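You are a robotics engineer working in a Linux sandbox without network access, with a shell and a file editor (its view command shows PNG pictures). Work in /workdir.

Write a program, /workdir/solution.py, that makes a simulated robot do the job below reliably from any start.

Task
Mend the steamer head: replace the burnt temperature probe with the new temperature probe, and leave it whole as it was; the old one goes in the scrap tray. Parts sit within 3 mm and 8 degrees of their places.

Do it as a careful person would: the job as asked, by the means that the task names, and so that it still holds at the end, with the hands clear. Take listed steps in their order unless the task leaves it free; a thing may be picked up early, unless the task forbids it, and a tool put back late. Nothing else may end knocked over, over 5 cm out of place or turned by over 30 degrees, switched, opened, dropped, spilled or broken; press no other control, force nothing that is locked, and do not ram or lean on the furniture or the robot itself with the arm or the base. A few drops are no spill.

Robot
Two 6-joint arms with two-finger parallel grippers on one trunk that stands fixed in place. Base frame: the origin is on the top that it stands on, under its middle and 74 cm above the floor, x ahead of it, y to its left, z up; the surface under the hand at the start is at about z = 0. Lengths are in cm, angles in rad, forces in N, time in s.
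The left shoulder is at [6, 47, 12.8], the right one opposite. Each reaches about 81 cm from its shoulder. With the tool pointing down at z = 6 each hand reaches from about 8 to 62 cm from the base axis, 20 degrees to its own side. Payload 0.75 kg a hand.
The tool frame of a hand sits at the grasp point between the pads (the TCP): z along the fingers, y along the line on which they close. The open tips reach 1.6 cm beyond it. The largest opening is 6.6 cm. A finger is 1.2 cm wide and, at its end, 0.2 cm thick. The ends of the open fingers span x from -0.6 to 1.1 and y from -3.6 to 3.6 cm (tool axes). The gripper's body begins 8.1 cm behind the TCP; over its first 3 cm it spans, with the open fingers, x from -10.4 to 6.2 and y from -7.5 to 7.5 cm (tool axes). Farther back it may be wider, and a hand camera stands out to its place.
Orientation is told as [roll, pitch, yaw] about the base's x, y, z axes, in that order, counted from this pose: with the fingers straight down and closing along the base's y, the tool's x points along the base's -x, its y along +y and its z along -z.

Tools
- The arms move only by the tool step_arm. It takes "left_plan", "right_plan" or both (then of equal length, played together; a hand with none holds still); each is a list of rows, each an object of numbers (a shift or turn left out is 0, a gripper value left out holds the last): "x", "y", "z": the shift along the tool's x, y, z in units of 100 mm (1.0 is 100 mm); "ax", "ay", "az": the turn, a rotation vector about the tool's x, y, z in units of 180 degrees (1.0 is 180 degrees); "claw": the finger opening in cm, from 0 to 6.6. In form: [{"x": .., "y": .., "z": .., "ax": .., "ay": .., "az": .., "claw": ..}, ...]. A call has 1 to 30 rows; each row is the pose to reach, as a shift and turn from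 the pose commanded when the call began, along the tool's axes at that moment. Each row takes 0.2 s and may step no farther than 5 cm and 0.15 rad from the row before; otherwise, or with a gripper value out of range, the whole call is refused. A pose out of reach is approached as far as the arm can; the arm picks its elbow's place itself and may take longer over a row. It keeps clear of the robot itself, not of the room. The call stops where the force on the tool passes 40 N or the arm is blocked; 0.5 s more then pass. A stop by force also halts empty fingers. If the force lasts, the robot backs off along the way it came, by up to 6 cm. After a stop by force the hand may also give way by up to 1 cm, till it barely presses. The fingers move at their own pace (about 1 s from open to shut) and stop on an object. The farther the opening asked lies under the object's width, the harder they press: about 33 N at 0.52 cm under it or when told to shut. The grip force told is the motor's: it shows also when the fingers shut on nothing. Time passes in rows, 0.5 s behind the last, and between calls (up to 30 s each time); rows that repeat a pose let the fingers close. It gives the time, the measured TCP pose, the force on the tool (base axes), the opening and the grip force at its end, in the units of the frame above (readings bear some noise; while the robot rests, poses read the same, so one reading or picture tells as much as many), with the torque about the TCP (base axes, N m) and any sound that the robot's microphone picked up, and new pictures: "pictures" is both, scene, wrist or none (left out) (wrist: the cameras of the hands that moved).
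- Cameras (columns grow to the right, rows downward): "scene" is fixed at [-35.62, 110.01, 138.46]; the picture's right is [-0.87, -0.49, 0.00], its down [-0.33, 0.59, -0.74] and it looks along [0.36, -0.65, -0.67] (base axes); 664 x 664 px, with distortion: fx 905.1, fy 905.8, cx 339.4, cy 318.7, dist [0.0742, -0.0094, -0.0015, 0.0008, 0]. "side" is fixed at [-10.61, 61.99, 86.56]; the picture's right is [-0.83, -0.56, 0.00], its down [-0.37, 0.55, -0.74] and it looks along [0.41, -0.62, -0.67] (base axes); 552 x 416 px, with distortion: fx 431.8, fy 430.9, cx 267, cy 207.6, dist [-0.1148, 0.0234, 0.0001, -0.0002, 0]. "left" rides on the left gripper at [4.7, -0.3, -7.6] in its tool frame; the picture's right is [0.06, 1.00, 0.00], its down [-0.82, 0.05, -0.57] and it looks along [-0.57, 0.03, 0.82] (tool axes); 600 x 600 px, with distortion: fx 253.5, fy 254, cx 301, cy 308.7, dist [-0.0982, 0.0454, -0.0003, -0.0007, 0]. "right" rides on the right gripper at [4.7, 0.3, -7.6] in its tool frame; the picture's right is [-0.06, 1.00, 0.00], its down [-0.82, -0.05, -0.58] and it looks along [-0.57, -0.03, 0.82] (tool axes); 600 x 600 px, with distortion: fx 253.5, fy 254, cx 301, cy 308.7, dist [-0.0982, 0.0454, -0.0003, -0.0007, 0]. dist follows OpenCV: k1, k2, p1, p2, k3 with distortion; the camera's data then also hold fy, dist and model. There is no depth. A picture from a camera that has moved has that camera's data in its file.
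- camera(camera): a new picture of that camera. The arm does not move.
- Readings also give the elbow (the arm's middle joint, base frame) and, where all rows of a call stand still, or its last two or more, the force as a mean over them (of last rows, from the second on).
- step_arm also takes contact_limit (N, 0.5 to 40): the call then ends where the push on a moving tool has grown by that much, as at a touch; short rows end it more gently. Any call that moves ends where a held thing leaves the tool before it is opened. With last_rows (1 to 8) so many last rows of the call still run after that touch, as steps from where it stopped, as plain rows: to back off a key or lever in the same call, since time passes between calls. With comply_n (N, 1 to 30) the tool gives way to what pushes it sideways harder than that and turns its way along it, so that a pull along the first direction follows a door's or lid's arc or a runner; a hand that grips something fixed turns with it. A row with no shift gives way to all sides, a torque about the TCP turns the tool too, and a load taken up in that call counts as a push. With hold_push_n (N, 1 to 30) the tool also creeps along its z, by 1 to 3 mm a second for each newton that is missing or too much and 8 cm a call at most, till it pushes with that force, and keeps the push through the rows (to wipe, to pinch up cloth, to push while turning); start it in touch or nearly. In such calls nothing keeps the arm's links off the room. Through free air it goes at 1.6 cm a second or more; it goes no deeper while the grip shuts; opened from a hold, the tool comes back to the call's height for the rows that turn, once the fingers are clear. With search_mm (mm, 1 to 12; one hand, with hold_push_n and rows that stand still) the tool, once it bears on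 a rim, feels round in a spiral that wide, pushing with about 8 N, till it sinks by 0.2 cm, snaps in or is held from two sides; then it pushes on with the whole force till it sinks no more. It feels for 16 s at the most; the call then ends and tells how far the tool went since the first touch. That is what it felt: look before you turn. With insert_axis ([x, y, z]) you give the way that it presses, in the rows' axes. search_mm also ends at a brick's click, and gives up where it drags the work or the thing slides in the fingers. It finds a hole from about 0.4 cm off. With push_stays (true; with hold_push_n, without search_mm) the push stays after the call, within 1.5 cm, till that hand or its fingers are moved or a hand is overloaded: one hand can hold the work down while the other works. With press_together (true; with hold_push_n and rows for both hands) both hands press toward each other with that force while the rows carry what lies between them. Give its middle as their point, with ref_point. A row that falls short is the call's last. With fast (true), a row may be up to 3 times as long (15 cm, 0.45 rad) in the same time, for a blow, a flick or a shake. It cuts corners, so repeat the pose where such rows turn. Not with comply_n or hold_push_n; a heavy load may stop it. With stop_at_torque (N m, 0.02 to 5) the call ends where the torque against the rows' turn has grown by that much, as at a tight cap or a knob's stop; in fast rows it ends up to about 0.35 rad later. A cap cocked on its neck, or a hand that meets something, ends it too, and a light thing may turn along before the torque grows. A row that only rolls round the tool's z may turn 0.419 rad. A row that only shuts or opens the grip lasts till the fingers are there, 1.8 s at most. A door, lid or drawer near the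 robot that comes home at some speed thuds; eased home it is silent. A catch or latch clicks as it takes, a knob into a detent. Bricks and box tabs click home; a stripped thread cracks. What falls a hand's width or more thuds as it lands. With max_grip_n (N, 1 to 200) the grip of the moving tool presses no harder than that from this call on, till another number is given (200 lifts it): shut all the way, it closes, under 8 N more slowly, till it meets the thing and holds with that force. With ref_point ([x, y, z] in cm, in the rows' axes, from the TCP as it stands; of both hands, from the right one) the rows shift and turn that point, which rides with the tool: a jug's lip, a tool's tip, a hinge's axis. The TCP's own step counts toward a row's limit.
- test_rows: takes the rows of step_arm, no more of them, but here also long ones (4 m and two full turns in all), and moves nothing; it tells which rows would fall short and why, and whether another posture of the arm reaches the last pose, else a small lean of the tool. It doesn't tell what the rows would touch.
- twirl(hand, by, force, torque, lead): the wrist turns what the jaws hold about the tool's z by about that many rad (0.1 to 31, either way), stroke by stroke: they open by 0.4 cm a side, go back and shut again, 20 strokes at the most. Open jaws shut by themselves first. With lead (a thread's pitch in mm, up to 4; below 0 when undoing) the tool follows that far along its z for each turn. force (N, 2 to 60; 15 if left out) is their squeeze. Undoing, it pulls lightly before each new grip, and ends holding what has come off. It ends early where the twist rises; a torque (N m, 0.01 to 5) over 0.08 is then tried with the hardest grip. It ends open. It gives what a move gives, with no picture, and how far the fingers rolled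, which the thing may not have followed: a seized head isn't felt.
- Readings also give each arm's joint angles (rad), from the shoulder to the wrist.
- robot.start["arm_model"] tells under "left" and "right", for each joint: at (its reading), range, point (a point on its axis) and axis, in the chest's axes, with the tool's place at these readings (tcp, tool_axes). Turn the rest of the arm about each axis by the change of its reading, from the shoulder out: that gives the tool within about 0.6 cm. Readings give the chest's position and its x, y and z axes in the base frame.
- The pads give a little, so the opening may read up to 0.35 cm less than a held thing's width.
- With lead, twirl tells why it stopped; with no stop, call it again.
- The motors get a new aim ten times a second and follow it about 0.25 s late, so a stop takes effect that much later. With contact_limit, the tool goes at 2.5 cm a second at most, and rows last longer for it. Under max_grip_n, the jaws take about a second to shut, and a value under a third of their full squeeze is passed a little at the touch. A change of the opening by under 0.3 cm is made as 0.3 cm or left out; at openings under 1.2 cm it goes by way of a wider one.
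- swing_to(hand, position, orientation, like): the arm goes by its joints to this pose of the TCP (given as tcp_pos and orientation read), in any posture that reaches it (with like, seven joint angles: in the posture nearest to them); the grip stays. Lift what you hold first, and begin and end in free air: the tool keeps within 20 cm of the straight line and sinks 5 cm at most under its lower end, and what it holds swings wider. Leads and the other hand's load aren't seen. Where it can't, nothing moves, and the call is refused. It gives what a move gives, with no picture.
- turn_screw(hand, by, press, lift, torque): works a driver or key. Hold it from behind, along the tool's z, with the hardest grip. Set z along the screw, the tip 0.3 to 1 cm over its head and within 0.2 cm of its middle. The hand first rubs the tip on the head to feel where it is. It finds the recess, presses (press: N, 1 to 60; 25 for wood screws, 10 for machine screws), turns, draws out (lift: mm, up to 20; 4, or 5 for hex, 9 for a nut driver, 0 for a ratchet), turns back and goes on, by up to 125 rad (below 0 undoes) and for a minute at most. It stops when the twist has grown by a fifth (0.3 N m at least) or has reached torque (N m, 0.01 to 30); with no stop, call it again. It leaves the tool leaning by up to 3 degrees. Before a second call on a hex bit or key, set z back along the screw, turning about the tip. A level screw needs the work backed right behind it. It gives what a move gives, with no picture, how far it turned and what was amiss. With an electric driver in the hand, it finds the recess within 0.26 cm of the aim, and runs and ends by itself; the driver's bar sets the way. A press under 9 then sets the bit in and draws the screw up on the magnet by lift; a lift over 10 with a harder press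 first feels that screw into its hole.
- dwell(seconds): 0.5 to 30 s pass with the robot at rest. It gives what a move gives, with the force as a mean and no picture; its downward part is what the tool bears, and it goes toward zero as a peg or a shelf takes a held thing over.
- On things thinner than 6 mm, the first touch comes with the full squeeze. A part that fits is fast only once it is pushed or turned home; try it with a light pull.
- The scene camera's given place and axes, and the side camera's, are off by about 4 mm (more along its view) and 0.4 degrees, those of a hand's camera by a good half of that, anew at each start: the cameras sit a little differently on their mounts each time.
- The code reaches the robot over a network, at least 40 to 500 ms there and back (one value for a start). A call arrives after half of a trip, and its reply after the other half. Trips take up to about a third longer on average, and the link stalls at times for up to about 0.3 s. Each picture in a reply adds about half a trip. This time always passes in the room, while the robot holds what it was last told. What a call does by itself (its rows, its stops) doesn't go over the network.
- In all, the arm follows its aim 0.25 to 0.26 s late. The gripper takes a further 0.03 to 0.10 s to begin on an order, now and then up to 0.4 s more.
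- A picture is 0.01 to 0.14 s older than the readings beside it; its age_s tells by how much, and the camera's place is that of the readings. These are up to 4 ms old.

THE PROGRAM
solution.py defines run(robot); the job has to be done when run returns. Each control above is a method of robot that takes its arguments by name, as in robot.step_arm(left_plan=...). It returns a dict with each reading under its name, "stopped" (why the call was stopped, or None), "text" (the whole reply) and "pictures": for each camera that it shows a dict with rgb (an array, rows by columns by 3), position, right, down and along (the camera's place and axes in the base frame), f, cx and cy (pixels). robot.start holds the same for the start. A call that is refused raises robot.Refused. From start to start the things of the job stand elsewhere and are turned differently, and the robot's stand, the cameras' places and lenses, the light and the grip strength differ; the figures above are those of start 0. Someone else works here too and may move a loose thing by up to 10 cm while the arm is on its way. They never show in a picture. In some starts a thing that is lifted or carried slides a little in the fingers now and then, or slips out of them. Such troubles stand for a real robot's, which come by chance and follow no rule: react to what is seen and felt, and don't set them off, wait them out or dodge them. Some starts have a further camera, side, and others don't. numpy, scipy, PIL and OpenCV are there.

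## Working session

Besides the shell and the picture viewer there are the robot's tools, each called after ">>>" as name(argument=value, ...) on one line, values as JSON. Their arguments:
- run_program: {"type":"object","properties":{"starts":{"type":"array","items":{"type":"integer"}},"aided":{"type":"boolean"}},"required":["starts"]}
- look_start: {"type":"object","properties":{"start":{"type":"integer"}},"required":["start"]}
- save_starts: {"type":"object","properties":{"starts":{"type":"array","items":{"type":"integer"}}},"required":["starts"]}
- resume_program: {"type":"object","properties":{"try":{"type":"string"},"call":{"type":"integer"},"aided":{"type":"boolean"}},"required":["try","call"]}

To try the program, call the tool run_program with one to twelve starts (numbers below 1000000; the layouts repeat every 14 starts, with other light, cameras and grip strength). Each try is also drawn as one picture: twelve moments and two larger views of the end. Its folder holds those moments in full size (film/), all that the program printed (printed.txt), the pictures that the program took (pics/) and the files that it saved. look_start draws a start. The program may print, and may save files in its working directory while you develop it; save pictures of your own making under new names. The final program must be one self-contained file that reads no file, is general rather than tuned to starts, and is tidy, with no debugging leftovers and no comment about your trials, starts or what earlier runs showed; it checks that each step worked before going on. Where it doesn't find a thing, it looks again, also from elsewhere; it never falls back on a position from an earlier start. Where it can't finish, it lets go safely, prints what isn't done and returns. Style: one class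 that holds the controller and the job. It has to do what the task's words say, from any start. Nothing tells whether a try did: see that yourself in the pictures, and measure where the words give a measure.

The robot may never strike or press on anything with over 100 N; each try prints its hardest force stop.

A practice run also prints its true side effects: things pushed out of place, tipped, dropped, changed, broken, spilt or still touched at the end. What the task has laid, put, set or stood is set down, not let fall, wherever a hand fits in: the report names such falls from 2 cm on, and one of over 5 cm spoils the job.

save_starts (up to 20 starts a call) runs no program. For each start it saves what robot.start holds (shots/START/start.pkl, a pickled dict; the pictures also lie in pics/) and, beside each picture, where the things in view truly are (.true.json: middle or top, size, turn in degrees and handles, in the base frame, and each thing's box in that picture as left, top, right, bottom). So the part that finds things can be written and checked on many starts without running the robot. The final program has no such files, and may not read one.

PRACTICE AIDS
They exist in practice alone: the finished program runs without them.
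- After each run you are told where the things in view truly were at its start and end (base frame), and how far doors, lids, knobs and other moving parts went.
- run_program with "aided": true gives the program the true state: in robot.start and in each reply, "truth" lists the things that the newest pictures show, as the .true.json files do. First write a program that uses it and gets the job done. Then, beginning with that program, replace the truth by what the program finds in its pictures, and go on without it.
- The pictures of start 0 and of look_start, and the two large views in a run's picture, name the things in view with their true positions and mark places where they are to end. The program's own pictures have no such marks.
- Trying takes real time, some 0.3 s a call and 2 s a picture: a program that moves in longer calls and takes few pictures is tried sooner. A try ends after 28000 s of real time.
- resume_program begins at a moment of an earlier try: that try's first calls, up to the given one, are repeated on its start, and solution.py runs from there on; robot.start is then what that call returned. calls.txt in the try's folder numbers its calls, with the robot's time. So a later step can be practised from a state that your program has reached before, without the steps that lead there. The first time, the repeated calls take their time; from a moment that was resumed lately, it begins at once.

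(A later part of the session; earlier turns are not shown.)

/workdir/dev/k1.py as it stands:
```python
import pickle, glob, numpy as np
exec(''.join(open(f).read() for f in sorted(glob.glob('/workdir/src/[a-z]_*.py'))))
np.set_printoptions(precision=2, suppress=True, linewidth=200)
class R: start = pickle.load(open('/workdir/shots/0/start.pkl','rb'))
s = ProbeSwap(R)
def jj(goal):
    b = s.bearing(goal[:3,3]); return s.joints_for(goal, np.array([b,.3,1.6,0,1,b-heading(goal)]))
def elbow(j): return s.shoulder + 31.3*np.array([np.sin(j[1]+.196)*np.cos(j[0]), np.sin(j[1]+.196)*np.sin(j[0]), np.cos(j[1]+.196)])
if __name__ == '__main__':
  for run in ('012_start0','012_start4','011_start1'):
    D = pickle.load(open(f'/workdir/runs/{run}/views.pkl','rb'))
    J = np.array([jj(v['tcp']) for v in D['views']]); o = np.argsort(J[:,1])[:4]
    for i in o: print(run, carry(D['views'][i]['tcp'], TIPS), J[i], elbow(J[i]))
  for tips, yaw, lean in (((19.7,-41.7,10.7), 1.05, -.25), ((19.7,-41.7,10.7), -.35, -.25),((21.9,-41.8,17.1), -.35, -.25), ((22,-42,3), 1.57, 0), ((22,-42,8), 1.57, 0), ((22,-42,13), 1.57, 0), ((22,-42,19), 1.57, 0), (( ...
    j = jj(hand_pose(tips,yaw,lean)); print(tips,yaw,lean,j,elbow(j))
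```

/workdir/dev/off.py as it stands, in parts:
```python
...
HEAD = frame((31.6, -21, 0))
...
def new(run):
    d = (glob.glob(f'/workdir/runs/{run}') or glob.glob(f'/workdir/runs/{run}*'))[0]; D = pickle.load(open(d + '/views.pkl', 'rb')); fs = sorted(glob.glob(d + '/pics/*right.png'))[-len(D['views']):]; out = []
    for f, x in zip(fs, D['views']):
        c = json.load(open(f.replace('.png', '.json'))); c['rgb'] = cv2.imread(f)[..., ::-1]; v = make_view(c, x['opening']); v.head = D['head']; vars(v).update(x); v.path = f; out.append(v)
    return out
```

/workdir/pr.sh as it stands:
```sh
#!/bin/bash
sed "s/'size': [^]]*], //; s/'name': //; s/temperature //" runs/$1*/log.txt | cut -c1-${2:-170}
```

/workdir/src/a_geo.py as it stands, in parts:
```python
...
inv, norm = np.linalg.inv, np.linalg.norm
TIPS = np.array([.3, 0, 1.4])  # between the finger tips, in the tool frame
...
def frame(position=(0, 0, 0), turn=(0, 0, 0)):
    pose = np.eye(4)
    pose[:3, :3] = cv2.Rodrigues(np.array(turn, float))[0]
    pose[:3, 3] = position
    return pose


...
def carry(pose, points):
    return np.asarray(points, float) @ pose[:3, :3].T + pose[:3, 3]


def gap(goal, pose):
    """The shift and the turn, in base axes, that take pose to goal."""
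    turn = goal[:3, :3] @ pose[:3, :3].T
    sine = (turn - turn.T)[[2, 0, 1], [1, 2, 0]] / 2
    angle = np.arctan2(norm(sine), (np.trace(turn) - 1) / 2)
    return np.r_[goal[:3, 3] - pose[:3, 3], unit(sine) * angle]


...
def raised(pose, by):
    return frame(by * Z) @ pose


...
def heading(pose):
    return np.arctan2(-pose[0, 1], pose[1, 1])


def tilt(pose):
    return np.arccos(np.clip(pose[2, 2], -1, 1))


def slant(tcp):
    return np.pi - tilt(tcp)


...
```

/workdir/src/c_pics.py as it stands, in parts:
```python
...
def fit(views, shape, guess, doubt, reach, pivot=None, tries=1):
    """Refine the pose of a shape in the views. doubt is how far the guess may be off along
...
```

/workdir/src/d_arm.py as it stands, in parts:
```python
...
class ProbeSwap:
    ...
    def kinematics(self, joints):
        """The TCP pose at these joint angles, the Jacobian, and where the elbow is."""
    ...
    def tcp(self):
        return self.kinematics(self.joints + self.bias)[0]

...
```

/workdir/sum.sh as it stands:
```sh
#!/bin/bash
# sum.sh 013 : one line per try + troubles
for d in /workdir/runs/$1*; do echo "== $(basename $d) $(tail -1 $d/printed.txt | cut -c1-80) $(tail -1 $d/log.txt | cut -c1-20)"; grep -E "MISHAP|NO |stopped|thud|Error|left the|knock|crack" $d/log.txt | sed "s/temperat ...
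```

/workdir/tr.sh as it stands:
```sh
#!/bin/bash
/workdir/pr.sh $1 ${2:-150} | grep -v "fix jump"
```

>>> run_program(starts=[13,0,10,18,19,20], aided=true)

```text
start 13: the program ran to its end; ended at 487 s after 248 calls; force stops 0; side effects: none; picture: runs/015_start13/film.png
truly, at the start (base frame, cm): new temperature probe middle [35.2, 2.3, 2.4], turned 27.0 degrees; head cover middle [31.6, -20.7, 6.7], turned -90.0 degrees; head scrap top [22.3, -42.5, 0.4], turned -70.0 degrees; machine base middle [35.1, 45.0, 2.3], turned -90.0 degrees; scrap tray middle [22.3, -42.5, 1.1], turned -70.0 degrees; wiring chart middle [63.5, 45.0, 13.3], turned -90.0 degrees; red lead middle [36.9, 24.5, 0.3]; red plug middle [28.0, 26.6, 0.7], turned 90.0 degrees; red plug middle [28.0, 22.4, 0.7], turned 90.0 degrees; green plug middle [28.0, 18.1, 0.7], turned 90.0 degrees; green lead middle [36.9, 16.0, 0.3]; steamer head leaflet middle [56.4, -14.8, 13.3], turned -92.0 degrees; green plug middle [28.0, 13.9, 0.7], turned 90.0 degrees
truly, at the end (base frame, cm): new temperature probe middle [31.6, -21.0, 3.8], turned 30.0 degrees; head cover middle [31.6, -20.7, 6.7], turned -90.0 degrees; burnt temperature probe middle [22.7, -42.5, 2.8], turned -90.0 degrees; head scrap top [22.5, -42.5, 0.4], turned -70.0 degrees; machine base middle [35.1, 45.0, 2.3], turned -90.0 degrees; steamer head leaflet middle [56.4, -14.8, 13.3], turned -92.0 degrees; scrap tray middle [22.5, -42.5, 1.1], turned -70.0 degrees; wiring chart middle [63.5, 45.0, 13.3], turned -90.0 degrees; probe holder middle [29.6, 3.5, 1.2], turned -103.0 degrees; red lead middle [36.9, 24.5, 0.3]; red plug middle [28.0, 26.6, 0.7], turned 90.0 degrees; red plug middle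 [28.0, 22.4, 0.7], turned 90.0 degrees; green plug middle [28.0, 13.9, 0.7], turned 90.0 degrees; green plug middle [28.0, 18.1, 0.7], turned 90.0 degrees; green lead middle [36.9, 16.0, 0.3]
The head is mended.

start 0: the program ran to its end; ended at 480 s after 239 calls; force stops 0; side effects: none; picture: runs/015_start0/film.png
truly, at the start (base frame, cm): new temperature probe middle [46.0, -1.9, 2.4], turned 42.0 degrees; head cover middle [31.6, -20.7, 6.7], turned -90.0 degrees; head scrap top [21.7, -42.0, 0.4], turned -96.0 degrees; machine base middle [35.1, 45.0, 2.3], turned -90.0 degrees; steamer head leaflet middle [54.9, -32.0, 13.3], turned -96.0 degrees; scrap tray middle [21.7, -42.0, 1.1], turned -96.0 degrees; wiring chart middle [63.5, 45.0, 13.3], turned -90.0 degrees; red lead middle [36.9, 24.5, 0.3]; red plug middle [28.0, 26.6, 0.7], turned 90.0 degrees; red plug middle [28.0, 22.4, 0.7], turned 90.0 degrees; green plug middle [28.0, 18.1, 0.7], turned 90.0 degrees; green lead middle [36.9, 16.0, 0.3]; green plug middle [28.0, 13.9, 0.7], turned 90.0 degrees
truly, at the end (base frame, cm): new temperature probe middle [31.6, -21.0, 3.8], turned 53.0 degrees; head cover middle [31.6, -20.7, 6.7], turned -90.0 degrees; burnt temperature probe middle [22.0, -41.8, 2.8], turned -95.0 degrees; head scrap top [21.9, -42.0, 0.4], turned -97.0 degrees; machine base middle [35.1, 45.0, 2.3], turned -90.0 degrees; steamer head leaflet middle [54.9, -32.0, 13.3], turned -96.0 degrees; scrap tray middle [21.9, -42.0, 1.1], turned -97.0 degrees; probe holder middle [38.4, 1.8, 1.2], turned -105.0 degrees; wiring chart middle [63.5, 45.0, 13.3], turned -90.0 degrees; red lead middle [36.9, 24.5, 0.3]; red plug middle [28.0, 26.6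, 0.7], turned 90.0 degrees; red plug middle [28.0, 22.4, 0.7], turned 90.0 degrees; green plug middle [28.0, 13.9, 0.7], turned 90.0 degrees; green plug middle [28.0, 18.1, 0.7], turned 90.0 degrees; green lead middle [36.9, 16.0, 0.3]
The head is mended.

start 10: the program ran to its end; ended at 469 s after 232 calls; force stops 0; side effects: none; picture: runs/015_start10/film.png
truly, at the start (base frame, cm): new temperature probe middle [37.4, 0.1, 2.4], turned 154.0 degrees; head cover middle [31.6, -20.7, 6.7], turned -90.0 degrees; head scrap top [23.3, -44.0, 0.4], turned -100.0 degrees; machine base middle [35.1, 45.0, 2.3], turned -90.0 degrees; wiring chart middle [63.5, 45.0, 13.3], turned -90.0 degrees; scrap tray middle [23.3, -44.0, 1.1], turned -100.0 degrees; red lead middle [36.9, 24.6, 0.3]; red plug middle [28.0, 26.6, 0.7], turned 90.0 degrees; steamer head leaflet middle [56.7, -14.5, 13.3], turned -82.0 degrees; red plug middle [28.0, 22.4, 0.7], turned 90.0 degrees; green plug middle [28.0, 18.1, 0.7], turned 90.0 degrees; green lead middle [36.9, 16.0, 0.3]; green plug middle [28.0, 13.9, 0.7], turned 90.0 degrees
truly, at the end (base frame, cm): new temperature probe middle [31.6, -21.0, 3.8], turned 151.0 degrees; head cover middle [31.6, -20.7, 6.7], turned -90.0 degrees; burnt temperature probe middle [23.6, -43.8, 2.8], turned -96.0 degrees; head scrap top [23.4, -44.0, 0.4], turned -100.0 degrees; machine base middle [35.1, 45.0, 2.3], turned -90.0 degrees; steamer head leaflet middle [56.7, -14.5, 13.3], turned -82.0 degrees; scrap tray middle [23.4, -44.0, 1.1], turned -100.0 degrees; probe holder middle [22.8, 3.3, 1.2], turned -66.0 degrees; wiring chart middle [63.5, 45.0, 13.3], turned -90.0 degrees; red lead middle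 [36.9, 24.6, 0.3]; red plug middle [28.0, 26.6, 0.7], turned 90.0 degrees; green plug middle [28.0, 13.9, 0.7], turned 90.0 degrees; red plug middle [28.0, 22.4, 0.7], turned 90.0 degrees; green lead middle [36.9, 16.0, 0.3]; green plug middle [28.0, 18.1, 0.7], turned 90.0 degrees
The head is mended.

start 18: the program ran to its end; ended at 762 s after 394 calls; force stops 0; side effects: none; picture: runs/015_start18/film.png
truly, at the start (base frame, cm): new temperature probe middle [41.2, 6.6, 2.4], turned -79.0 degrees; head cover middle [31.6, -20.7, 6.7], turned -90.0 degrees; head scrap top [26.5, -44.4, 0.4], turned -53.0 degrees; machine base middle [35.1, 45.0, 2.3], turned -90.0 degrees; wiring chart middle [63.5, 45.0, 13.3], turned -90.0 degrees; red lead middle [36.9, 24.6, 0.3]; red plug middle [28.0, 26.6, 0.7], turned 90.0 degrees; scrap tray middle [26.5, -44.4, 1.1], turned -53.0 degrees; red plug middle [28.0, 22.4, 0.7], turned 90.0 degrees; green plug middle [28.0, 18.1, 0.7], turned 90.0 degrees; green lead middle [36.9, 16.0, 0.3]; steamer head leaflet middle [56.7, -18.1, 13.3], turned -91.0 degrees; green plug middle [28.0, 13.9, 0.7], turned 90.0 degrees
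truly, at the end (base frame, cm): new temperature probe middle [40.4, 3.2, 0.6], turned -18.0 degrees; contact cap middle [31.8, -17.3, 3.8], turned -90.0 degrees; head cover middle [15.2, -18.4, 2.2], turned -90.0 degrees; machine base middle [35.1, 45.0, 2.3], turned -90.0 degrees; red probe wire middle [29.6, -15.0, 4.3]; brown probe wire middle [33.9, -14.9, 4.2]; wiring chart middle [63.5, 45.0, 13.3], turned -90.0 degrees; probe holder middle [31.1, 0.3, 1.2], turned -108.0 degrees; red lead middle [36.9, 24.6, 0.3]; red plug middle [28.0, 26.6, 0.7], turned 90.0 degrees; scrap tray middle [26.6, -44.4, 1.1], turned -53.0 degrees; red plug middle [28.0, 22.4, 0.7], turned 90.0 degrees; green plug middle [28.0, 18.1, 0.7], turned 90.0 degrees; green lead middle [36.9, 16.0, 0.3]; green plug middle [28.0, 13.9, 0.7], turned 90.0 degrees; steamer head leaflet middle [56.7, -18.1, 13.3], turned -91.0 degrees
On the way to put in the new probe: the new probe does not go home.
On the way to put in the new probe: the hand met something on its way.
On the way to put in the new probe: the head cover was not found.
On the way to put in the new probe: the hand cannot get at the new probe.
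On the way to put in the new probe: the hand cannot get at the new probe.
On the way to put in the new probe: the hand cannot get at the new probe.
On the way to put in the new probe: the hand cannot get at the new probe.
On the way to put in the new probe: the hand cannot get at the new probe.
On the way to put in the new probe: the hand cannot get at the new probe.
On the way to put in the new probe: the hand cannot get at the new probe.
Not done: put in the new probe; press on the contact cap; press on the cover

start 19: the program ran to its end; ended at 416 s after 224 calls; force stops 0; side effects: none; picture: runs/015_start19/film.png
truly, at the start (base frame, cm): new temperature probe middle [18.4, 5.9, 2.4], turned 158.0 degrees; head cover middle [31.6, -20.7, 6.7], turned -90.0 degrees; head scrap top [25.8, -42.5, 0.4], turned -66.0 degrees; machine base middle [35.1, 45.0, 2.3], turned -90.0 degrees; wiring chart middle [63.5, 45.0, 13.3], turned -90.0 degrees; red lead middle [36.9, 24.6, 0.3]; red plug middle [28.0, 26.6, 0.7], turned 90.0 degrees; red plug middle [28.0, 22.4, 0.7], turned 90.0 degrees; scrap tray middle [25.8, -42.5, 1.1], turned -66.0 degrees; green plug middle [28.0, 18.1, 0.7], turned 90.0 degrees; green lead middle [36.9, 16.0, 0.3]; green plug middle [28.0, 13.9, 0.7], turned 90.0 degrees; steamer head leaflet middle [56.7, -18.4, 13.3], turned -96.0 degrees
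truly, at the end (base frame, cm): new temperature probe middle [31.6, -21.0, 3.8], turned 167.0 degrees; head cover middle [31.6, -20.7, 6.7], turned -90.0 degrees; burnt temperature probe middle [26.1, -42.1, 2.8], turned -95.0 degrees; head scrap top [25.8, -42.5, 0.4], turned -66.0 degrees; machine base middle [35.1, 45.0, 2.3], turned -90.0 degrees; probe holder middle [32.1, -0.6, 1.2], turned -80.0 degrees; steamer head leaflet middle [56.7, -18.4, 13.3], turned -96.0 degrees; wiring chart middle [63.5, 45.0, 13.3], turned -90.0 degrees; scrap tray middle [25.8, -42.5, 1.1], turned -66.0 degrees; red lead middle [36.9, 24.6, 0.3]; red plug middle [28.0, 26.6, 0.7], turned 90.0 degrees; red plug middle [28.0, 22.4, 0.7], turned 90.0 degrees; green plug middle [28.0, 18.1, 0.7], turned 90.0 degrees; green lead middle [36.9, 16.0, 0.3]; green plug middle [28.0, 13.9, 0.7], turned 90.0 degrees
The head is mended.

start 20: the program ran to its end; ended at 445 s after 253 calls; force stops 0; side effects: none; picture: runs/015_start20/film.png
truly, at the start (base frame, cm): new temperature probe middle [42.5, -4.6, 2.4], turned 109.0 degrees; head cover middle [31.6, -20.7, 6.7], turned -90.0 degrees; head scrap top [25.5, -41.5, 0.4], turned -113.0 degrees; machine base middle [35.1, 45.0, 2.3], turned -90.0 degrees; wiring chart middle [63.5, 45.0, 13.3], turned -90.0 degrees; red lead middle [36.9, 24.6, 0.3]; red plug middle [28.0, 26.6, 0.7], turned 90.0 degrees; red plug middle [28.0, 22.4, 0.7], turned 90.0 degrees; scrap tray middle [25.5, -41.5, 1.1], turned -113.0 degrees; green plug middle [28.0, 18.1, 0.7], turned 90.0 degrees; green lead middle [36.9, 16.0, 0.3]; steamer head leaflet middle [56.3, -25.3, 13.3], turned -91.0 degrees; green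 plug middle [28.0, 13.9, 0.7], turned 90.0 degrees
truly, at the end (base frame, cm): new temperature probe middle [31.7, -21.0, 3.8], turned 111.0 degrees; head cover middle [31.6, -20.7, 6.7], turned -90.0 degrees; burnt temperature probe middle [25.7, -41.3, 2.8], turned -93.0 degrees; head scrap top [25.5, -41.5, 0.4], turned -113.0 degrees; machine base middle [35.1, 45.0, 2.3], turned -90.0 degrees; steamer head leaflet middle [56.3, -25.3, 13.3], turned -91.0 degrees; wiring chart middle [63.5, 45.0, 13.3], turned -90.0 degrees; scrap tray middle [25.5, -41.5, 1.1], turned -113.0 degrees; probe holder middle [29.7, 3.6, 1.2], turned -55.0 degrees; red lead middle [36.9, 24.6, 0.3]; red plug middle [28.0, 26.6, 0.7], turned 90.0 degrees; red plug middle [28.0, 22.4, 0.7], turned 90.0 degrees; green plug middle [28.0, 18.1, 0.7], turned 90.0 degrees; green lead middle [36.9, 16.0, 0.3]; green plug middle [28.0, 13.9, 0.7], turned 90.0 degrees
The head is mended.
```

```bash
cd /workdir; ./sum.sh 015 150 4; ./tr.sh 015_start18 190 | sed -n '/new probe t/,$p' | head -60
```

```text
== 015_start0 The head is mended. 239 end t 479.5 head
== 015_start10 The head is mended. 232 end t 468.9 head
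== 015_start13 The head is mended. 248 end t 486.7 head
== 015_start18 Not done: put in the new probe; press on the contact cap; press on the cover 394 end t 761.9 head
167 MISHAP the new probe does not go home
189 confirm new probe NO [0.02, 0.02] [40.76  6.9   1.9 ] tilt 1 yaw -105 | true@189 [40.4, 3.2, 0.6] 90 -18.0
201 confirm head cover NO [0.59, 0.91] [ 15.05 -18.67   2.33] tilt 0 yaw -90 | true@201 [15.2, -18.4, 2.2] 0 -90.0
225 !! t 430.2 None stopped in row 7 (right hand): the arm was blocked;  at [ 18.82 -36.14  16.31]
== 015_start19 The head is mended. 224 end t 416.2 head
== 015_start20 The head is mended. 253 end t 444.6 head
111 ==== put in the new probe t 198.3
117 confirm new probe ok [0.65, 0.64] [40.73  6.78  1.85] tilt 1 yaw -88 | true@117 [41.2, 6.6, 2.4] 0 -79.0
126 taken new probe 1.05 slant 0.46 yaw 1.27 [40.64  6.82  1.89] tilt 1 yaw -105 | true@126 [41.3, 6.6, 2.4] 0 -79.0
133 hold 0.17 change [ 0.12 -0.01 -0.12] [ 0.1  1.4 -0.1] [ 31.65 -21.11   6.91] tilt 2 yaw -90 | true@133 [31.7, -21.2, 7.0] 1 -64.0
139 lowered to 0.01
140 hold 0.70 change [-0.63 -0.02  0.3 ] [ 0.2 -8.8 -0.1] [ 31.63 -20.63   4.98] tilt 9 yaw -90 | true@140 [31.6, -21.1, 5.0] 1 -64.0
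144 hold 0.17 change [ 0.17 -0.01 -0.02] [ 0.2  2.7 -0.2] [ 31.66 -21.23   6.66] tilt 4 yaw -90 | true@144 [31.7, -21.6, 6.9] 8 -64.0
150 lowered to 0.62
154 hold 0.45 change [ 0.37  0.02 -0.26] [-0.2  4.8  0.1] [ 31.62 -21.3    6.9 ] tilt 4 yaw -90 | true@154 [31.7, -21.5, 7.0] 6 -63.0
160 lowered to -0.03
161 hold 0.55 change [-0.5  -0.02  0.23] [ 0.  -6.9  0. ] [ 31.59 -20.53   4.9 ] tilt 7 yaw -90 | true@161 [31.6, -21.0, 5.0] 2 -63.0
165 hold 0.66 change [0.65 0.02 0.14] [-0.2 13.9  0.1] [ 31.59 -21.11   6.21] tilt 14 yaw -90 | true@165 [31.6, -21.5, 6.7] 8 -62.0
167 MISHAP the new probe does not go home
178 lowered to 0.04
189 confirm new probe NO [0.02, 0.02] [40.76  6.9   1.9 ] tilt 1 yaw -105 | true@189 [40.4, 3.2, 0.6] 90 -18.0
195 confirm new probe ok [0.68, 0.58] [39.89  3.95 -0.47] tilt 96 yaw -17 | true@195 [40.4, 3.2, 0.6] 90 -18.0
201 confirm head cover NO [0.59, 0.91] [ 15.05 -18.67   2.33] tilt 0 yaw -90 | true@201 [15.2, -18.4, 2.2] 0 -90.0
225 !! t 430.2 None stopped in row 7 (right hand): the arm was blocked; the commanded pose is now the measured at [ 18.82 -36.14  16.31]
225 MISHAP the hand met something on its way
233 confirm new probe ok [0.67, 0.6] [39.99  3.74 -0.68] tilt 91 yaw -20 | true@233 [40.4, 3.2, 0.6] 90 -18.0
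263 confirm head cover NO [0.09, 0.04] [42.44 -3.46  8.48] tilt 6 yaw -114 | true@263 [15.2, -18.4, 2.2] 0 -90.0
271 confirm head cover NO [0.1, 0.08] [25.93 11.98  4.68] tilt 10 yaw 83 | true@271 [15.2, -18.4, 2.2] 0 -90.0
276 confirm head cover NO [0.16, 0.09] [32.03 18.21  2.08] tilt 8 yaw -180 | true@276 [15.2, -18.4, 2.2] 0 -90.0
281 confirm head cover NO [0.14, 0.05] [31.62 15.09  4.9 ] tilt 8 yaw -179 | true@281 [15.2, -18.4, 2.2] 0 -90.0
285 confirm head cover NO [0.22, 0.07] [26.98 15.5   4.66] tilt 7 yaw -0 | true@285 [15.2, -18.4, 2.2] 0 -90.0
290 confirm head cover NO [0.3, 0.35] [28.08 23.85  1.7 ] tilt 16 yaw 6 | true@290 [15.2, -18.4, 2.2] 0 -90.0
290 MISHAP the head cover was not found
298 confirm new probe ok [0.74, 0.62] [39.94  3.57 -0.25] tilt 89 yaw -19 | true@298 [40.4, 3.2, 0.6] 90 -18.0
304 confirm head cover ok [0.85, 0.91] [ 15.07 -18.59   2.32] tilt 0 yaw -90 | true@304 [15.2, -18.4, 2.2] 0 -90.0
304 MISHAP the hand cannot get at the new probe
312 confirm new probe ok [0.71, 0.63] [39.94  3.59 -0.28] tilt 89 yaw -19 | true@312 [40.4, 3.2, 0.6] 90 -18.0
318 confirm head cover ok [0.85, 0.91] [ 15.07 -18.59   2.34] tilt 0 yaw -90 | true@318 [15.2, -18.4, 2.2] 0 -90.0
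318 MISHAP the hand cannot get at the new probe
326 confirm new probe ok [0.71, 0.68] [39.93  3.56 -0.24] tilt 89 yaw -19 | true@326 [40.4, 3.2, 0.6] 90 -18.0
332 confirm head cover ok [0.85, 0.91] [ 15.06 -18.63   2.35] tilt 0 yaw -90 | true@332 [15.2, -18.4, 2.2] 0 -90.0
332 MISHAP the hand cannot get at the new probe
340 confirm new probe ok [0.72, 0.63] [39.95  3.59 -0.32] tilt 89 yaw -19 | true@340 [40.4, 3.2, 0.6] 90 -18.0
346 confirm head cover ok [0.85, 0.91] [ 15.09 -18.62   2.35] tilt 0 yaw -90 | true@346 [15.2, -18.4, 2.2] 0 -90.0
346 MISHAP the hand cannot get at the new probe
354 confirm new probe ok [0.72, 0.62] [39.94  3.6  -0.28] tilt 90 yaw -19 | true@354 [40.4, 3.2, 0.6] 90 -18.0
360 confirm head cover ok [0.85, 0.91] [ 15.08 -18.62   2.32] tilt 0 yaw -90 | true@360 [15.2, -18.4, 2.2] 0 -90.0
360 MISHAP the hand cannot get at the new probe
368 confirm new probe ok [0.72, 0.65] [39.92  3.57 -0.22] tilt 89 yaw -19 | true@368 [40.4, 3.2, 0.6] 90 -18.0
374 confirm head cover ok [0.85, 0.91] [ 15.04 -18.59   2.33] tilt 0 yaw -90 | true@374 [15.2, -18.4, 2.2] 0 -90.0
374 MISHAP the hand cannot get at the new probe
382 confirm new probe ok [0.75, 0.65] [39.95  3.55 -0.26] tilt 88 yaw -20 | true@382 [40.4, 3.2, 0.6] 90 -18.0
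388 confirm head cover ok [0.85, 0.9] [ 15.07 -18.62   2.34] tilt 0 yaw -90 | true@388 [15.2, -18.4, 2.2] 0 -90.0
388 MISHAP the hand cannot get at the new probe
394 end t 761.9 head [ 32.57 -21.49   0.  ] -1.8 cpu 104
```

```bash
cd /workdir; sed -n '222,229p' runs/015_start18/calls.txt | cut -c1-400; ls runs/015_start18 runs/015_start18/film; cat dev/v1.py; cat dev/vis.py
```

```text
222 424.4 s step_arm
223 426.5 s step_arm
224 427.3 s step_arm
225 430.2 s step_arm
226 431.3 s step_arm
227 432.5 s step_arm
228 433.7 s step_arm
229 437.5 s step_arm
runs/015_start18:
calls.txt
film
film.png
log.txt
pics
printed.txt
solution.py
views.pkl

runs/015_start18/film:
00_0s.png
01_36s.png
02_60s.png
03_94s.png
04_121s.png
05_177s.png
06_243s.png
07_334s.png
08_419s.png
09_576s.png
10_675s.png
11_762s.png
from off import *
run=sys.argv[1]; ns=list(map(int,sys.argv[2].split(','))); c=tuple(map(int,sys.argv[3].split(','))); half=int(sys.argv[4]); k=float(sys.argv[5])
V=new(run); ims=[]
S={'contact cap':cap_edges,'new probe':new_probe_edges,'burnt probe':burnt_probe_edges,'head cover':cover_edges}
for n in ns:
    v=max((v for v in V if v.n<=n),key=lambda v:v.n)
    im=draw(v,S[v.held] if v.held else (lambda e:VENTS[:1]),v.tcp@v.hold if v.held else frame((0,0,-99)),k=k,half=half,centre=c); cv2.putText(im,str(v.n),(2,14),0,.5,(255,255,0)); ims.append(im)
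show(ims,min(len(ims),int(1000/(2*half*k))))
import numpy as np, cv2, json, pickle, glob, os
from scipy.spatial.transform import Rotation as Ro
np.set_printoptions(precision=3, suppress=True, linewidth=200)
R0 = np.diag([-1., 1., -1.])
def load(path):
    c = json.load(open(path.replace('.png', '.json')))
    c['rgb'] = cv2.imread(path)[..., ::-1].copy()
    A = np.array([c['right'], c['down'], c['along']]).T
    U, _, V = np.linalg.svd(A); c['R'] = U @ V; c['p'] = np.array(c['position'], float); c['path'] = path
    return c
def proj(c, P, R=None, p=None):
    R = c['R'] if R is None else R; p = c['p'] if p is None else p
    q = (np.asarray(P, float) - p) @ R
    z = np.maximum(q[..., 2], 1e-3); x = q[..., 0] / z; y = q[..., 1] / z
    k1, k2, p1, p2, k3 = c['dist']; r = x * x + y * y; g = 1 + r * (k1 + r * (k2 + r * k3))
    return np.stack([c['f'] * (x * g + 2 * p1 * x * y + p2 * (r + 2 * x * x)) + c['cx'], c['fy'] * (y * g + p1 * (r + 2 * y * y) + 2 * p2 * x * y) + c['cy']], -1)
def ray(c, uv, R=None):
    R = c['R'] if R is None else R
    K = np.array([[c['f'], 0, c['cx']], [0, c['fy'], c['cy']], [0, 0, 1]])
    n = cv2.undistortPointsIter(np.array(uv, float).reshape(-1, 1, 2), K, np.array(c['dist'], float), None, None, (3, 50, 1e-9)).reshape(-1, 2)
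    return np.c_[n, np.ones(len(n))] @ R.T
def ortho(c, z, x0, x1, y0, y1, s=30, grid=True):
    # columns: y grows to the right; rows: x grows downward
    Y, X = np.meshgrid(np.arange(y0, y1, 1 / s), np.arange(x0, x1, 1 / s))
    uv = proj(c, np.stack([X, Y, np.full_like(X, z)], -1)).astype(np.float32)
    im = cv2.remap(c['rgb'], uv[..., 0], uv[..., 1], cv2.INTER_CUBIC)
    im = (255 * (im / 255.) ** .7).astype(np.uint8)
    if grid:
        for x in range(int(np.ceil(x0)), int(x1) + 1):
            for y in range(int(np.ceil(y0)), int(y1) + 1):
                cv2.circle(im, (int((y - y0) * s), int((x - x0) * s)), 2 if x % 5 == 0 and y % 5 == 0 else 0, (0, 255, 0), -1)
            if x % 2 == 0: cv2.putText(im, str(x), (0, int((x - x0) * s) + 4), 0, .4, (0, 255, 255))
        for y in range(int(np.ceil(y0)), int(y1) + 1):
            if y % 2 == 0: cv2.putText(im, str(y), (int((y - y0) * s) - 10, 10), 0, .4, (0, 255, 255))
    return im
def show(ims, cols=2, path='/tmp/m.png'):
    h = max(i.shape[0] for i in ims); w = max(i.shape[1] for i in ims)
    W = np.zeros((h * ((len(ims) + cols - 1) // cols), w * cols, 3), np.uint8)
    for k, i in enumerate(ims):
        if i.ndim == 2: i = np.dstack([i] * 3)
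        W[h * (k // cols):h * (k // cols) + i.shape[0], w * (k % cols):w * (k % cols) + i.shape[1]] = i
    cv2.imwrite(path, W[..., ::-1])

GRAY, RED, BRASS = (1/3, 1/3, 1/3), (1., -1., 0.), (.3, .7, -1.)
def hull(circles, z, gap=.35):
    """points and outward normals round the convex hull of circles (x, y, r), given counter-clockwise"""
    C = np.array(circles, float); n = len(C); P, N = [], []
    if n == 1:
        a = np.linspace(0, 2*np.pi, max(12, int(2*np.pi*C[0,2]/gap)), endpoint=False); N = np.c_[np.cos(a), np.sin(a)]; P = C[0,:2] + C[0,2]*N
        return np.c_[P, np.full(len(P), z)], np.c_[N, np.zeros(len(P))]
    d = np.roll(C, -1, 0) - C; L = np.hypot(d[:,0], d[:,1])
    ang = np.arctan2(d[:,1], d[:,0]) - np.arccos(np.clip(-d[:,2]/L, -1, 1))
    for i in range(n):
        span = (ang[i] - ang[i-1]) % (2*np.pi); k = int(span*C[i,2]/gap + .5)
        for a in ang[i-1] + span*(np.arange(k)+.5)/max(k,1):
            v = np.array([np.cos(a), np.sin(a)]); P.append(C[i,:2] + C[i,2]*v); N.append(v)
        v = np.array([np.cos(ang[i]), np.sin(ang[i])]); j = (i+1) % n
        a, b = C[i,:2] + C[i,2]*v, C[j,:2] + C[j,2]*v; k = int(np.linalg.norm(b-a)/gap + .5)
        for t in (np.arange(k)+.5)/max(k,1): P.append(a + t*(b-a)); N.append(v)
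    P, N = np.array(P), np.array(N)
    return np.c_[P, np.full(len(P), z)], np.c_[N, np.zeros(len(P))]
ANG = np.linspace(0, 2*np.pi, 720, endpoint=False); DIRS = np.c_[np.cos(ANG), np.sin(ANG)]
def hull_sdf(circles, Q):
    C = np.array(circles, float); n = len(C)
    rel = Q[:, None, :2] - C[None, :, :2]
    dirs = rel / np.linalg.norm(rel, axis=2, keepdims=True)
    if n > 1:
        d = np.roll(C, -1, 0) - C; L = np.hypot(d[:,0], d[:,1])
        ang = np.arctan2(d[:,1], d[:,0]) - np.arccos(np.clip(-d[:,2]/L, -1, 1))
        dirs = np.concatenate([dirs, np.broadcast_to(np.c_[np.cos(ang), np.sin(ang)], dirs.shape)], 1)
    return ((dirs * Q[:, None, :2]).sum(2) - (dirs @ C[:, :2].T + C[:, 2]).max(2)).max(1)
def box(x0, x1, y0, y1, r=0.): return [(x1-r, y0+r, r), (x1-r, y1-r, r), (x0+r, y1-r, r), (x0+r, y0+r, r)]
def dee(w, y0, r, y1, rn): return [(w-r, y0+r, r), (0, y1-rn, rn), (-w+r, y0+r, r)]
def edges(c, uv, nrm, chan, reach, least=4.):
    """offset along nrm of the strongest fall of the channel"""
    if 'img' not in c: c['img'] = cv2.GaussianBlur(c['rgb'].astype(np.float32), (0, 0), .7)
    t = np.arange(-reach-1, reach+1.01, .5); tan = nrm[:, ::-1] * [1, -1]; prof = 0
    for s in (-1.5, 0, 1.5):
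        g = (uv[:, None] + s*tan[:, None] + t[None, :, None]*nrm[:, None]).astype(np.float32)
        prof = prof + cv2.remap(c['img'], g[..., 0], g[..., 1], cv2.INTER_LINEAR, borderMode=cv2.BORDER_REPLICATE)/3
    v = (prof * np.asarray(chan, float).reshape(-1, 1, 3)).sum(2)
    G = (v[:, :-4] - v[:, 4:]); tt = t[2:-2]
    k = np.argmax(G * np.exp(-.5*(tt/reach)**2), 1); i = np.arange(len(uv))
    k = np.clip(k, 1, len(tt)-2)
    k = np.clip(k + np.argmax(np.stack([G[i, k-1], G[i, k], G[i, k+1]]), 0) - 1, 1, len(tt)-2)
    a, b, e = G[i, k-1], G[i, k], G[i, k+1]
    ok = (b >= a) & (b >= e) & (b > least)
    off = tt[k] + .5*np.clip(.5*(a-e)/np.minimum(a-2*b+e, -1e-6), -1, 1)
    return off, ok, b
def solve(f, v, scale, iters=4):
    """f gives (robust residuals, plain residuals)"""
    v = np.array(v, float)
    for _ in range(iters):
        a, b = f(v); r = np.r_[a, b]; w = np.r_[1/(1+(a/scale)**2), np.ones(len(b))]
        J = np.stack([(np.concatenate(f(v + 1e-5*e)) - r)/1e-5 for e in np.eye(len(v))], 1)
        H = J.T @ (J*w[:, None]); v = v - np.linalg.solve(H, J.T @ (w*r))
    return v, H
JI = [0, 1, 3, 4, 5, 6]
def fk(am, q, chest):
    """joint points, axes, tcp, R in the base frame; q has 6 entries"""
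    R = np.eye(3); t = np.array(chest, float); pts, axs = [], []
    for j, qi in zip(JI, q):
        a = np.array(am['axis'][j]); a = a/np.linalg.norm(a); p = np.array(am['point'][j])
        pts.append(R @ p + t); axs.append(R @ a)
        Q = Ro.from_rotvec(a*(qi - am['at'][j])).as_matrix(); t = t + R @ (p - Q @ p); R = R @ Q
    U, _, V = np.linalg.svd(np.array(am['tool_axes']).T)
    return np.array(pts), np.array(axs), R @ am['tcp'] + t, R @ U @ V
def jac(pts, axs, p): return np.r_[np.cross(axs, p - pts).T, axs.T]
def ik(am, q, chest, p, R):
    q = np.array(q, float)
    for _ in range(8):
        pts, axs, t, Q = fk(am, q, chest); q += np.linalg.solve(jac(pts, axs, t), np.r_[p - t, Ro.from_matrix(R @ Q.T).as_rotvec()])
    return q
```

View /workdir/runs/015_start18/film.png

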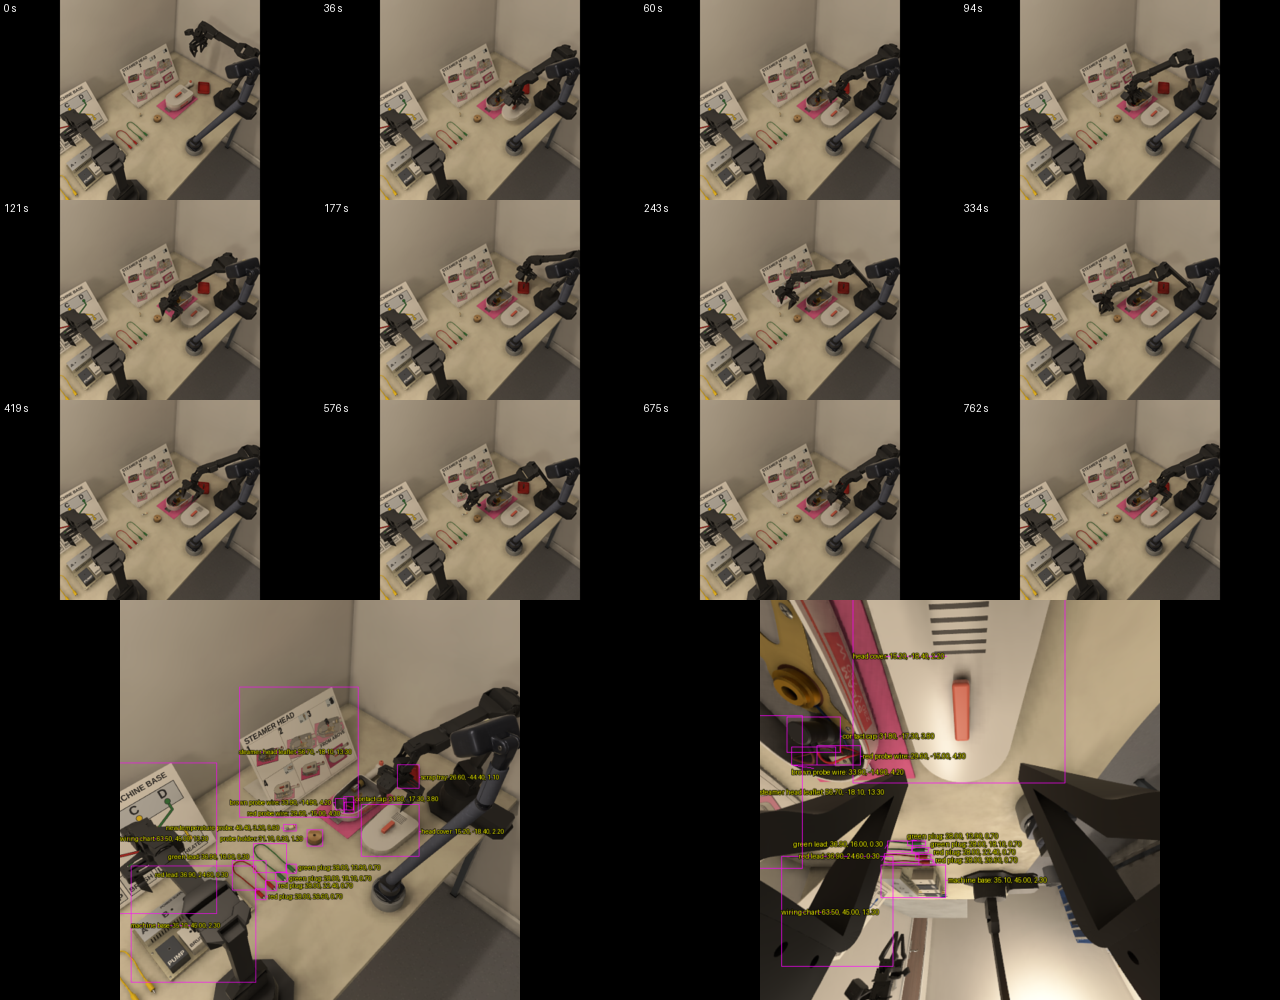

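```bash
cd /workdir/dev; cat > k4.py <<'EOF'
from off import *
import k1
V=new('015_start18')
for v in V:
    if 195<v.n<236:
        j=k1.jj(v.tcp); print(v.n, carry(v.tcp,TIPS), '%.2f %.2f'%(heading(v.tcp), slant(v.tcp)), j, k1.s.kinematics(j)[2])
EOF
python3 k4.py; python3 v1.py 015_start18 133,140,144,154,161,165 305,270 80 2
```

```text
199 [ 15.99 -18.85   9.12] 0.52 0.25 [ 1.35 -0.21  2.25 -0.23  0.94  0.95] [  5.89 -47.56  43.37]
201 [ 16.14 -18.95   9.09] 1.57 0.26 [ 1.15 -0.25  2.29  0.13  0.87 -0.49] [  5.31 -48.58  43.32]
204 [ 34.91 -10.06  13.13] 1.58 0.45 [ 0.77  0.19  1.68  0.38  0.99 -0.98] [ 14.21 -39.08  41.17]
206 [22.25 -9.95 13.03] 1.58 0.45 [ 1.04 -0.05  1.99  0.3   0.84 -0.69] [  8.22 -43.2   43.05]
208 [35.    1.94 12.95] 1.57 0.44 [ 0.94  0.5   1.19  0.29  1.1  -0.72] [ 17.56 -31.04  36.18]
210 [21.95  1.97 12.75] 1.57 0.44 [ 1.19  0.28  1.55  0.21  0.91 -0.48] [ 11.26 -33.86  39.9 ]
212 [ 34.82 -37.63  19.19] 1.57 0.02 [ 0.31 -0.19  1.85  0.01  1.47 -1.26] [  6.27 -46.91  43.37]
214 [ 34.96 -23.97  19.19] 1.57 0.21 [ 0.58 -0.04  1.7   0.18  1.37 -1.02] [ 10.01 -44.39  43.  ]
216 [ 21.73 -24.    19.2 ] 1.57 0.21 [ 0.88 -0.37  2.03  0.13  1.32 -0.71] [  2.58 -51.17  42.89]
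218 [ 35.36 -18.18  13.07] 1.57 0.45 [ 0.6   0.04  1.87  0.43  1.01 -1.17] [ 11.92 -42.99  42.53]
220 [ 22.28 -17.75  13.12] 1.57 0.46 [ 0.9  -0.27  2.21  0.36  0.86 -0.86] [  4.6  -48.77  43.29]
222 [ 34.75 -45.83  18.95] 1.57 0.01 [ 0.04 -0.23  1.9   0.01  1.47 -1.53] [  5.05 -47.04  43.36]
224 [ 21.86 -45.97  19.24] 1.57 0.01 [ 0.07 -0.68  2.23  0.01  1.59 -1.5 ] [ -8.29 -48.07  39.8 ]
231 [38.98  1.64  8.72] 0.25 0.45 [ 1.09  0.65  1.09 -0.37  1.12  0.95] [ 16.57 -26.75  33.13]
233 [39.02  1.66  9.06] 1.57 0.45 [ 0.87  0.61  1.14  0.33  1.06 -0.81] [ 20.2  -30.01  33.89]
```

View /tmp/m.png

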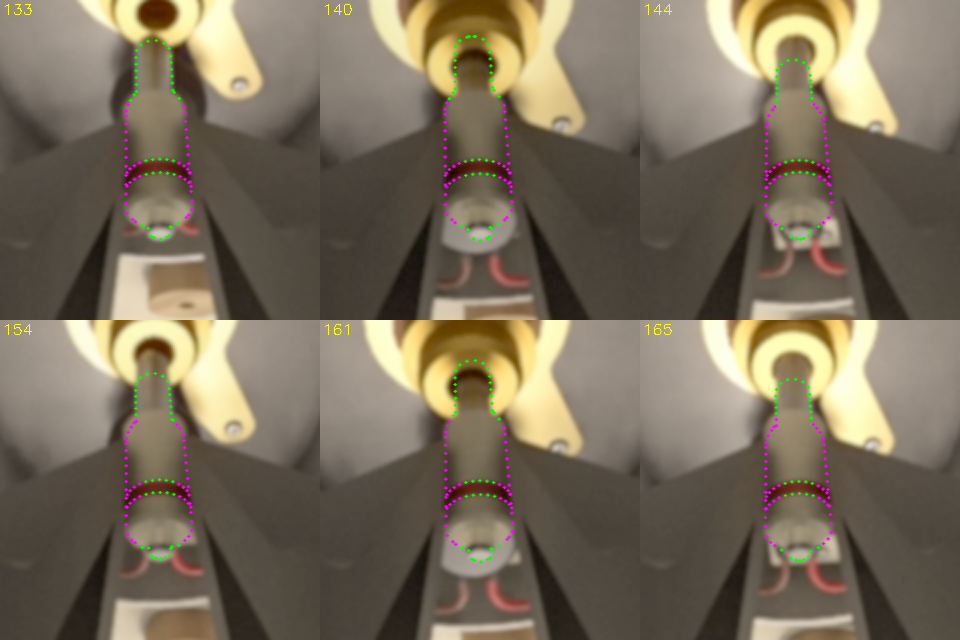

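```bash
cd /workdir/dev; cat > h1.py <<'EOF'
from off import *
from multiprocessing import Pool
S={'contact cap':(cap_edges,(0,.2,2),'contact cap'),'new probe':(new_probe_edges,(0,0,2.35),'new temperature probe'),'head cover':(cover_edges,(0,.3,6.7),'head cover')}
def load():
    if os.path.exists('/tmp/holds.pkl'): return pickle.load(open('/tmp/holds.pkl','rb'))
    out=[]
    for d in sorted(glob.glob('/workdir/runs/01[345]*')):
        run=os.path.basename(d); ns=[int(l.split()[0]) for l in open(d+'/log.txt') if ' hold ' in l[:10]]
        V=new(run); first={}
        for v in V:
            if v.n in ns and v.held in S:
                t=[t for t in v.truth or [] if t['name']==S[v.held][2]]
                if t: v.t=t[0]; v.run=run; v.truth=None; v.first=first.setdefault(v.held,v.hold) if v.held=='new probe' else v.hold; out.append(v)
    pickle.dump(out,open('/tmp/holds.pkl','wb')); return out
V=load()
def check(v,hold,doubt,pen,turns):
    e=S[v.held][0]; pads,before=v.tcp@frame(TIPS-Z),v.tcp@hold
    guesses=[raised(pads@frame(turn=t*Y)@inv(pads)@before,-sl) for t in turns for sl in (0,.6)]
    fits=[fit([v],e,g,doubt,7,pads,3) for g in guesses]
    return max(fits,key=lambda f:f.hits*f.share/(1+pen*norm(gap(f.pose,before)[3:])))
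def err(v,f):
    T=HEAD@inv(v.head)@f.pose; return np.r_[carry(T,S[v.held][1])-v.t['centre'], np.degrees(tilt(T))-v.t['tilt'], f.share]
def job(a):
    i,slide,turn,doubt,pen,turns=a; v=V[i]; pads=frame(TIPS-Z)
    hold=inv(v.tcp)@raised(v.tcp@pads@frame(turn=turn*Y)@inv(pads)@v.first,slide)
    return err(v,check(v,hold,doubt,pen,turns))
if __name__=='__main__':
    name=sys.argv[1]; I=[i for i,v in enumerate(V) if v.held==name and (name!='new probe' or v.t['centre'][2]>5.8)]; print(len(I))
    W=(0,-.2,.2,-.4,.4)
    with Pool(8) as P:
      for doubt,pen,turns in eval(sys.argv[2]):
        for slide,turn in eval(sys.argv[3]):
            E=np.array(P.map(job,[(i,slide,turn,doubt,pen,turns) for i in I]))
            print(doubt,pen,len(turns),'slide',slide,'turn',turn,'mean',E.mean(0),'sd',E.std(0),'max',abs(E[:,:4]).max(0),'minshare %.2f'%E[:,4].min(), [(V[I[k]].run[4:],V[I[k]].n) for k in np.where((abs(E[:,3])>4)|(abs(E[:,1])>.3))[0]][:4])
EOF
nproc; time python3 h1.py 'new probe' '[((.2,.06,.25,.02,.06,.03),0,W),((.2,.06,.25,.02,.06,.03),2,W),((.1,.06,.25,.02,.03,.03),2,W),((.1,.06,.25,.02,.03,.03),4,W),((.08,.06,.25,.02,.02,.03),0,(0,))]' '[(0,0),(.5,0),(0,.15)]'
```

```text
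2
28
(0.2, 0.06, 0.25, 0.02, 0.06, 0.03) 0 5 slide 0 turn 0 mean [-0.02  0.15 -0.14  0.29  0.78] sd [0.03 0.09 0.09 1.5  0.06] max [0.08 0.4  0.41 5.33] minshare 0.65 [('start18', 144), ('start18', 165)]
(0.2, 0.06, 0.25, 0.02, 0.06, 0.03) 0 5 slide 0.5 turn 0 mean [-0.02  0.12 -0.11  0.25  0.78] sd [0.03 0.06 0.07 0.74 0.06] max [0.08 0.21 0.22 1.6 ] minshare 0.65 []
(0.2, 0.06, 0.25, 0.02, 0.06, 0.03) 0 5 slide 0 turn 0.15 mean [-0.02  0.14 -0.14  0.53  0.78] sd [0.04 0.06 0.09 1.15 0.06] max [0.08 0.29 0.37 4.95] minshare 0.64 [('start18', 165)]
(0.2, 0.06, 0.25, 0.02, 0.06, 0.03) 2 5 slide 0 turn 0 mean [-0.02  0.13 -0.12  0.5   0.78] sd [0.04 0.07 0.09 1.18 0.06] max [0.08 0.33 0.41 5.33] minshare 0.65 [('start18', 165)]
(0.2, 0.06, 0.25, 0.02, 0.06, 0.03) 2 5 slide 0.5 turn 0 mean [-0.02  0.11 -0.1   0.24  0.78] sd [0.03 0.07 0.08 0.73 0.06] max [0.08 0.21 0.22 1.6 ] minshare 0.65 []
(0.2, 0.06, 0.25, 0.02, 0.06, 0.03) 2 5 slide 0 turn 0.15 mean [-0.02  0.14 -0.15  0.59  0.78] sd [0.03 0.07 0.09 1.11 0.06] max [0.08 0.29 0.37 4.95] minshare 0.64 [('start18', 165)]
(0.1, 0.06, 0.25, 0.02, 0.03, 0.03) 2 5 slide 0 turn 0 mean [-0.02  0.13 -0.13  0.25  0.78] sd [0.04 0.05 0.06 0.67 0.07] max [0.08 0.23 0.24 1.73] minshare 0.62 []
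(0.1, 0.06, 0.25, 0.02, 0.03, 0.03) 2 5 slide 0.5 turn 0 mean [-0.02  0.14 -0.13  0.23  0.78] sd [0.04 0.05 0.06 0.75 0.06] max [0.08 0.23 0.24 1.78] minshare 0.65 []
(0.1, 0.06, 0.25, 0.02, 0.03, 0.03) 2 5 slide 0 turn 0.15 mean [-0.02  0.1  -0.08 -0.03  0.76] sd [0.03 0.07 0.07 0.6  0.07] max [0.08 0.19 0.18 2.07] minshare 0.61 []
(0.1, 0.06, 0.25, 0.02, 0.03, 0.03) 4 5 slide 0 turn 0 mean [-0.02  0.13 -0.13  0.23  0.77] sd [0.04 0.05 0.06 0.68 0.07] max [0.08 0.21 0.23 1.73] minshare 0.62 []
(0.1, 0.06, 0.25, 0.02, 0.03, 0.03) 4 5 slide 0.5 turn 0 mean [-0.02  0.14 -0.13  0.23  0.78] sd [0.04 0.05 0.06 0.75 0.06] max [0.08 0.23 0.24 1.78] minshare 0.65 []
(0.1, 0.06, 0.25, 0.02, 0.03, 0.03) 4 5 slide 0 turn 0.15 mean [-0.02  0.12 -0.16  2.32  0.72] sd [0.04 0.11 0.13 3.05 0.1 ] max [0.1  0.3  0.46 9.38] minshare 0.55 [('start0', 176), ('start3', 155), ('start6', 146), ('start15', 118)]
(0.08, 0.06, 0.25, 0.02, 0.02, 0.03) 0 1 slide 0 turn 0 mean [-0.02  0.12 -0.11  0.08  0.77] sd [0.04 0.05 0.06 0.54 0.06] max [0.08 0.24 0.25 1.13] minshare 0.65 []
(0.08, 0.06, 0.25, 0.02, 0.02, 0.03) 0 1 slide 0.5 turn 0 mean [-0.02  0.14 -0.13  0.1   0.77] sd [0.04 0.06 0.07 0.65 0.07] max [0.08 0.23 0.25 1.44] minshare 0.63 []
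(0.08, 0.06, 0.25, 0.02, 0.02, 0.03) 0 1 slide 0 turn 0.15 mean [-0.03  0.03 -0.23  7.    0.55] sd [0.04 0.1  0.09 1.21 0.04] max [0.1  0.23 0.45 9.24] minshare 0.47 [('start0', 176), ('start2', 136), ('start3', 155), ('start5', 140)]
real	3m57.365s
user	7m29.617s
sys	0m1.884s
```

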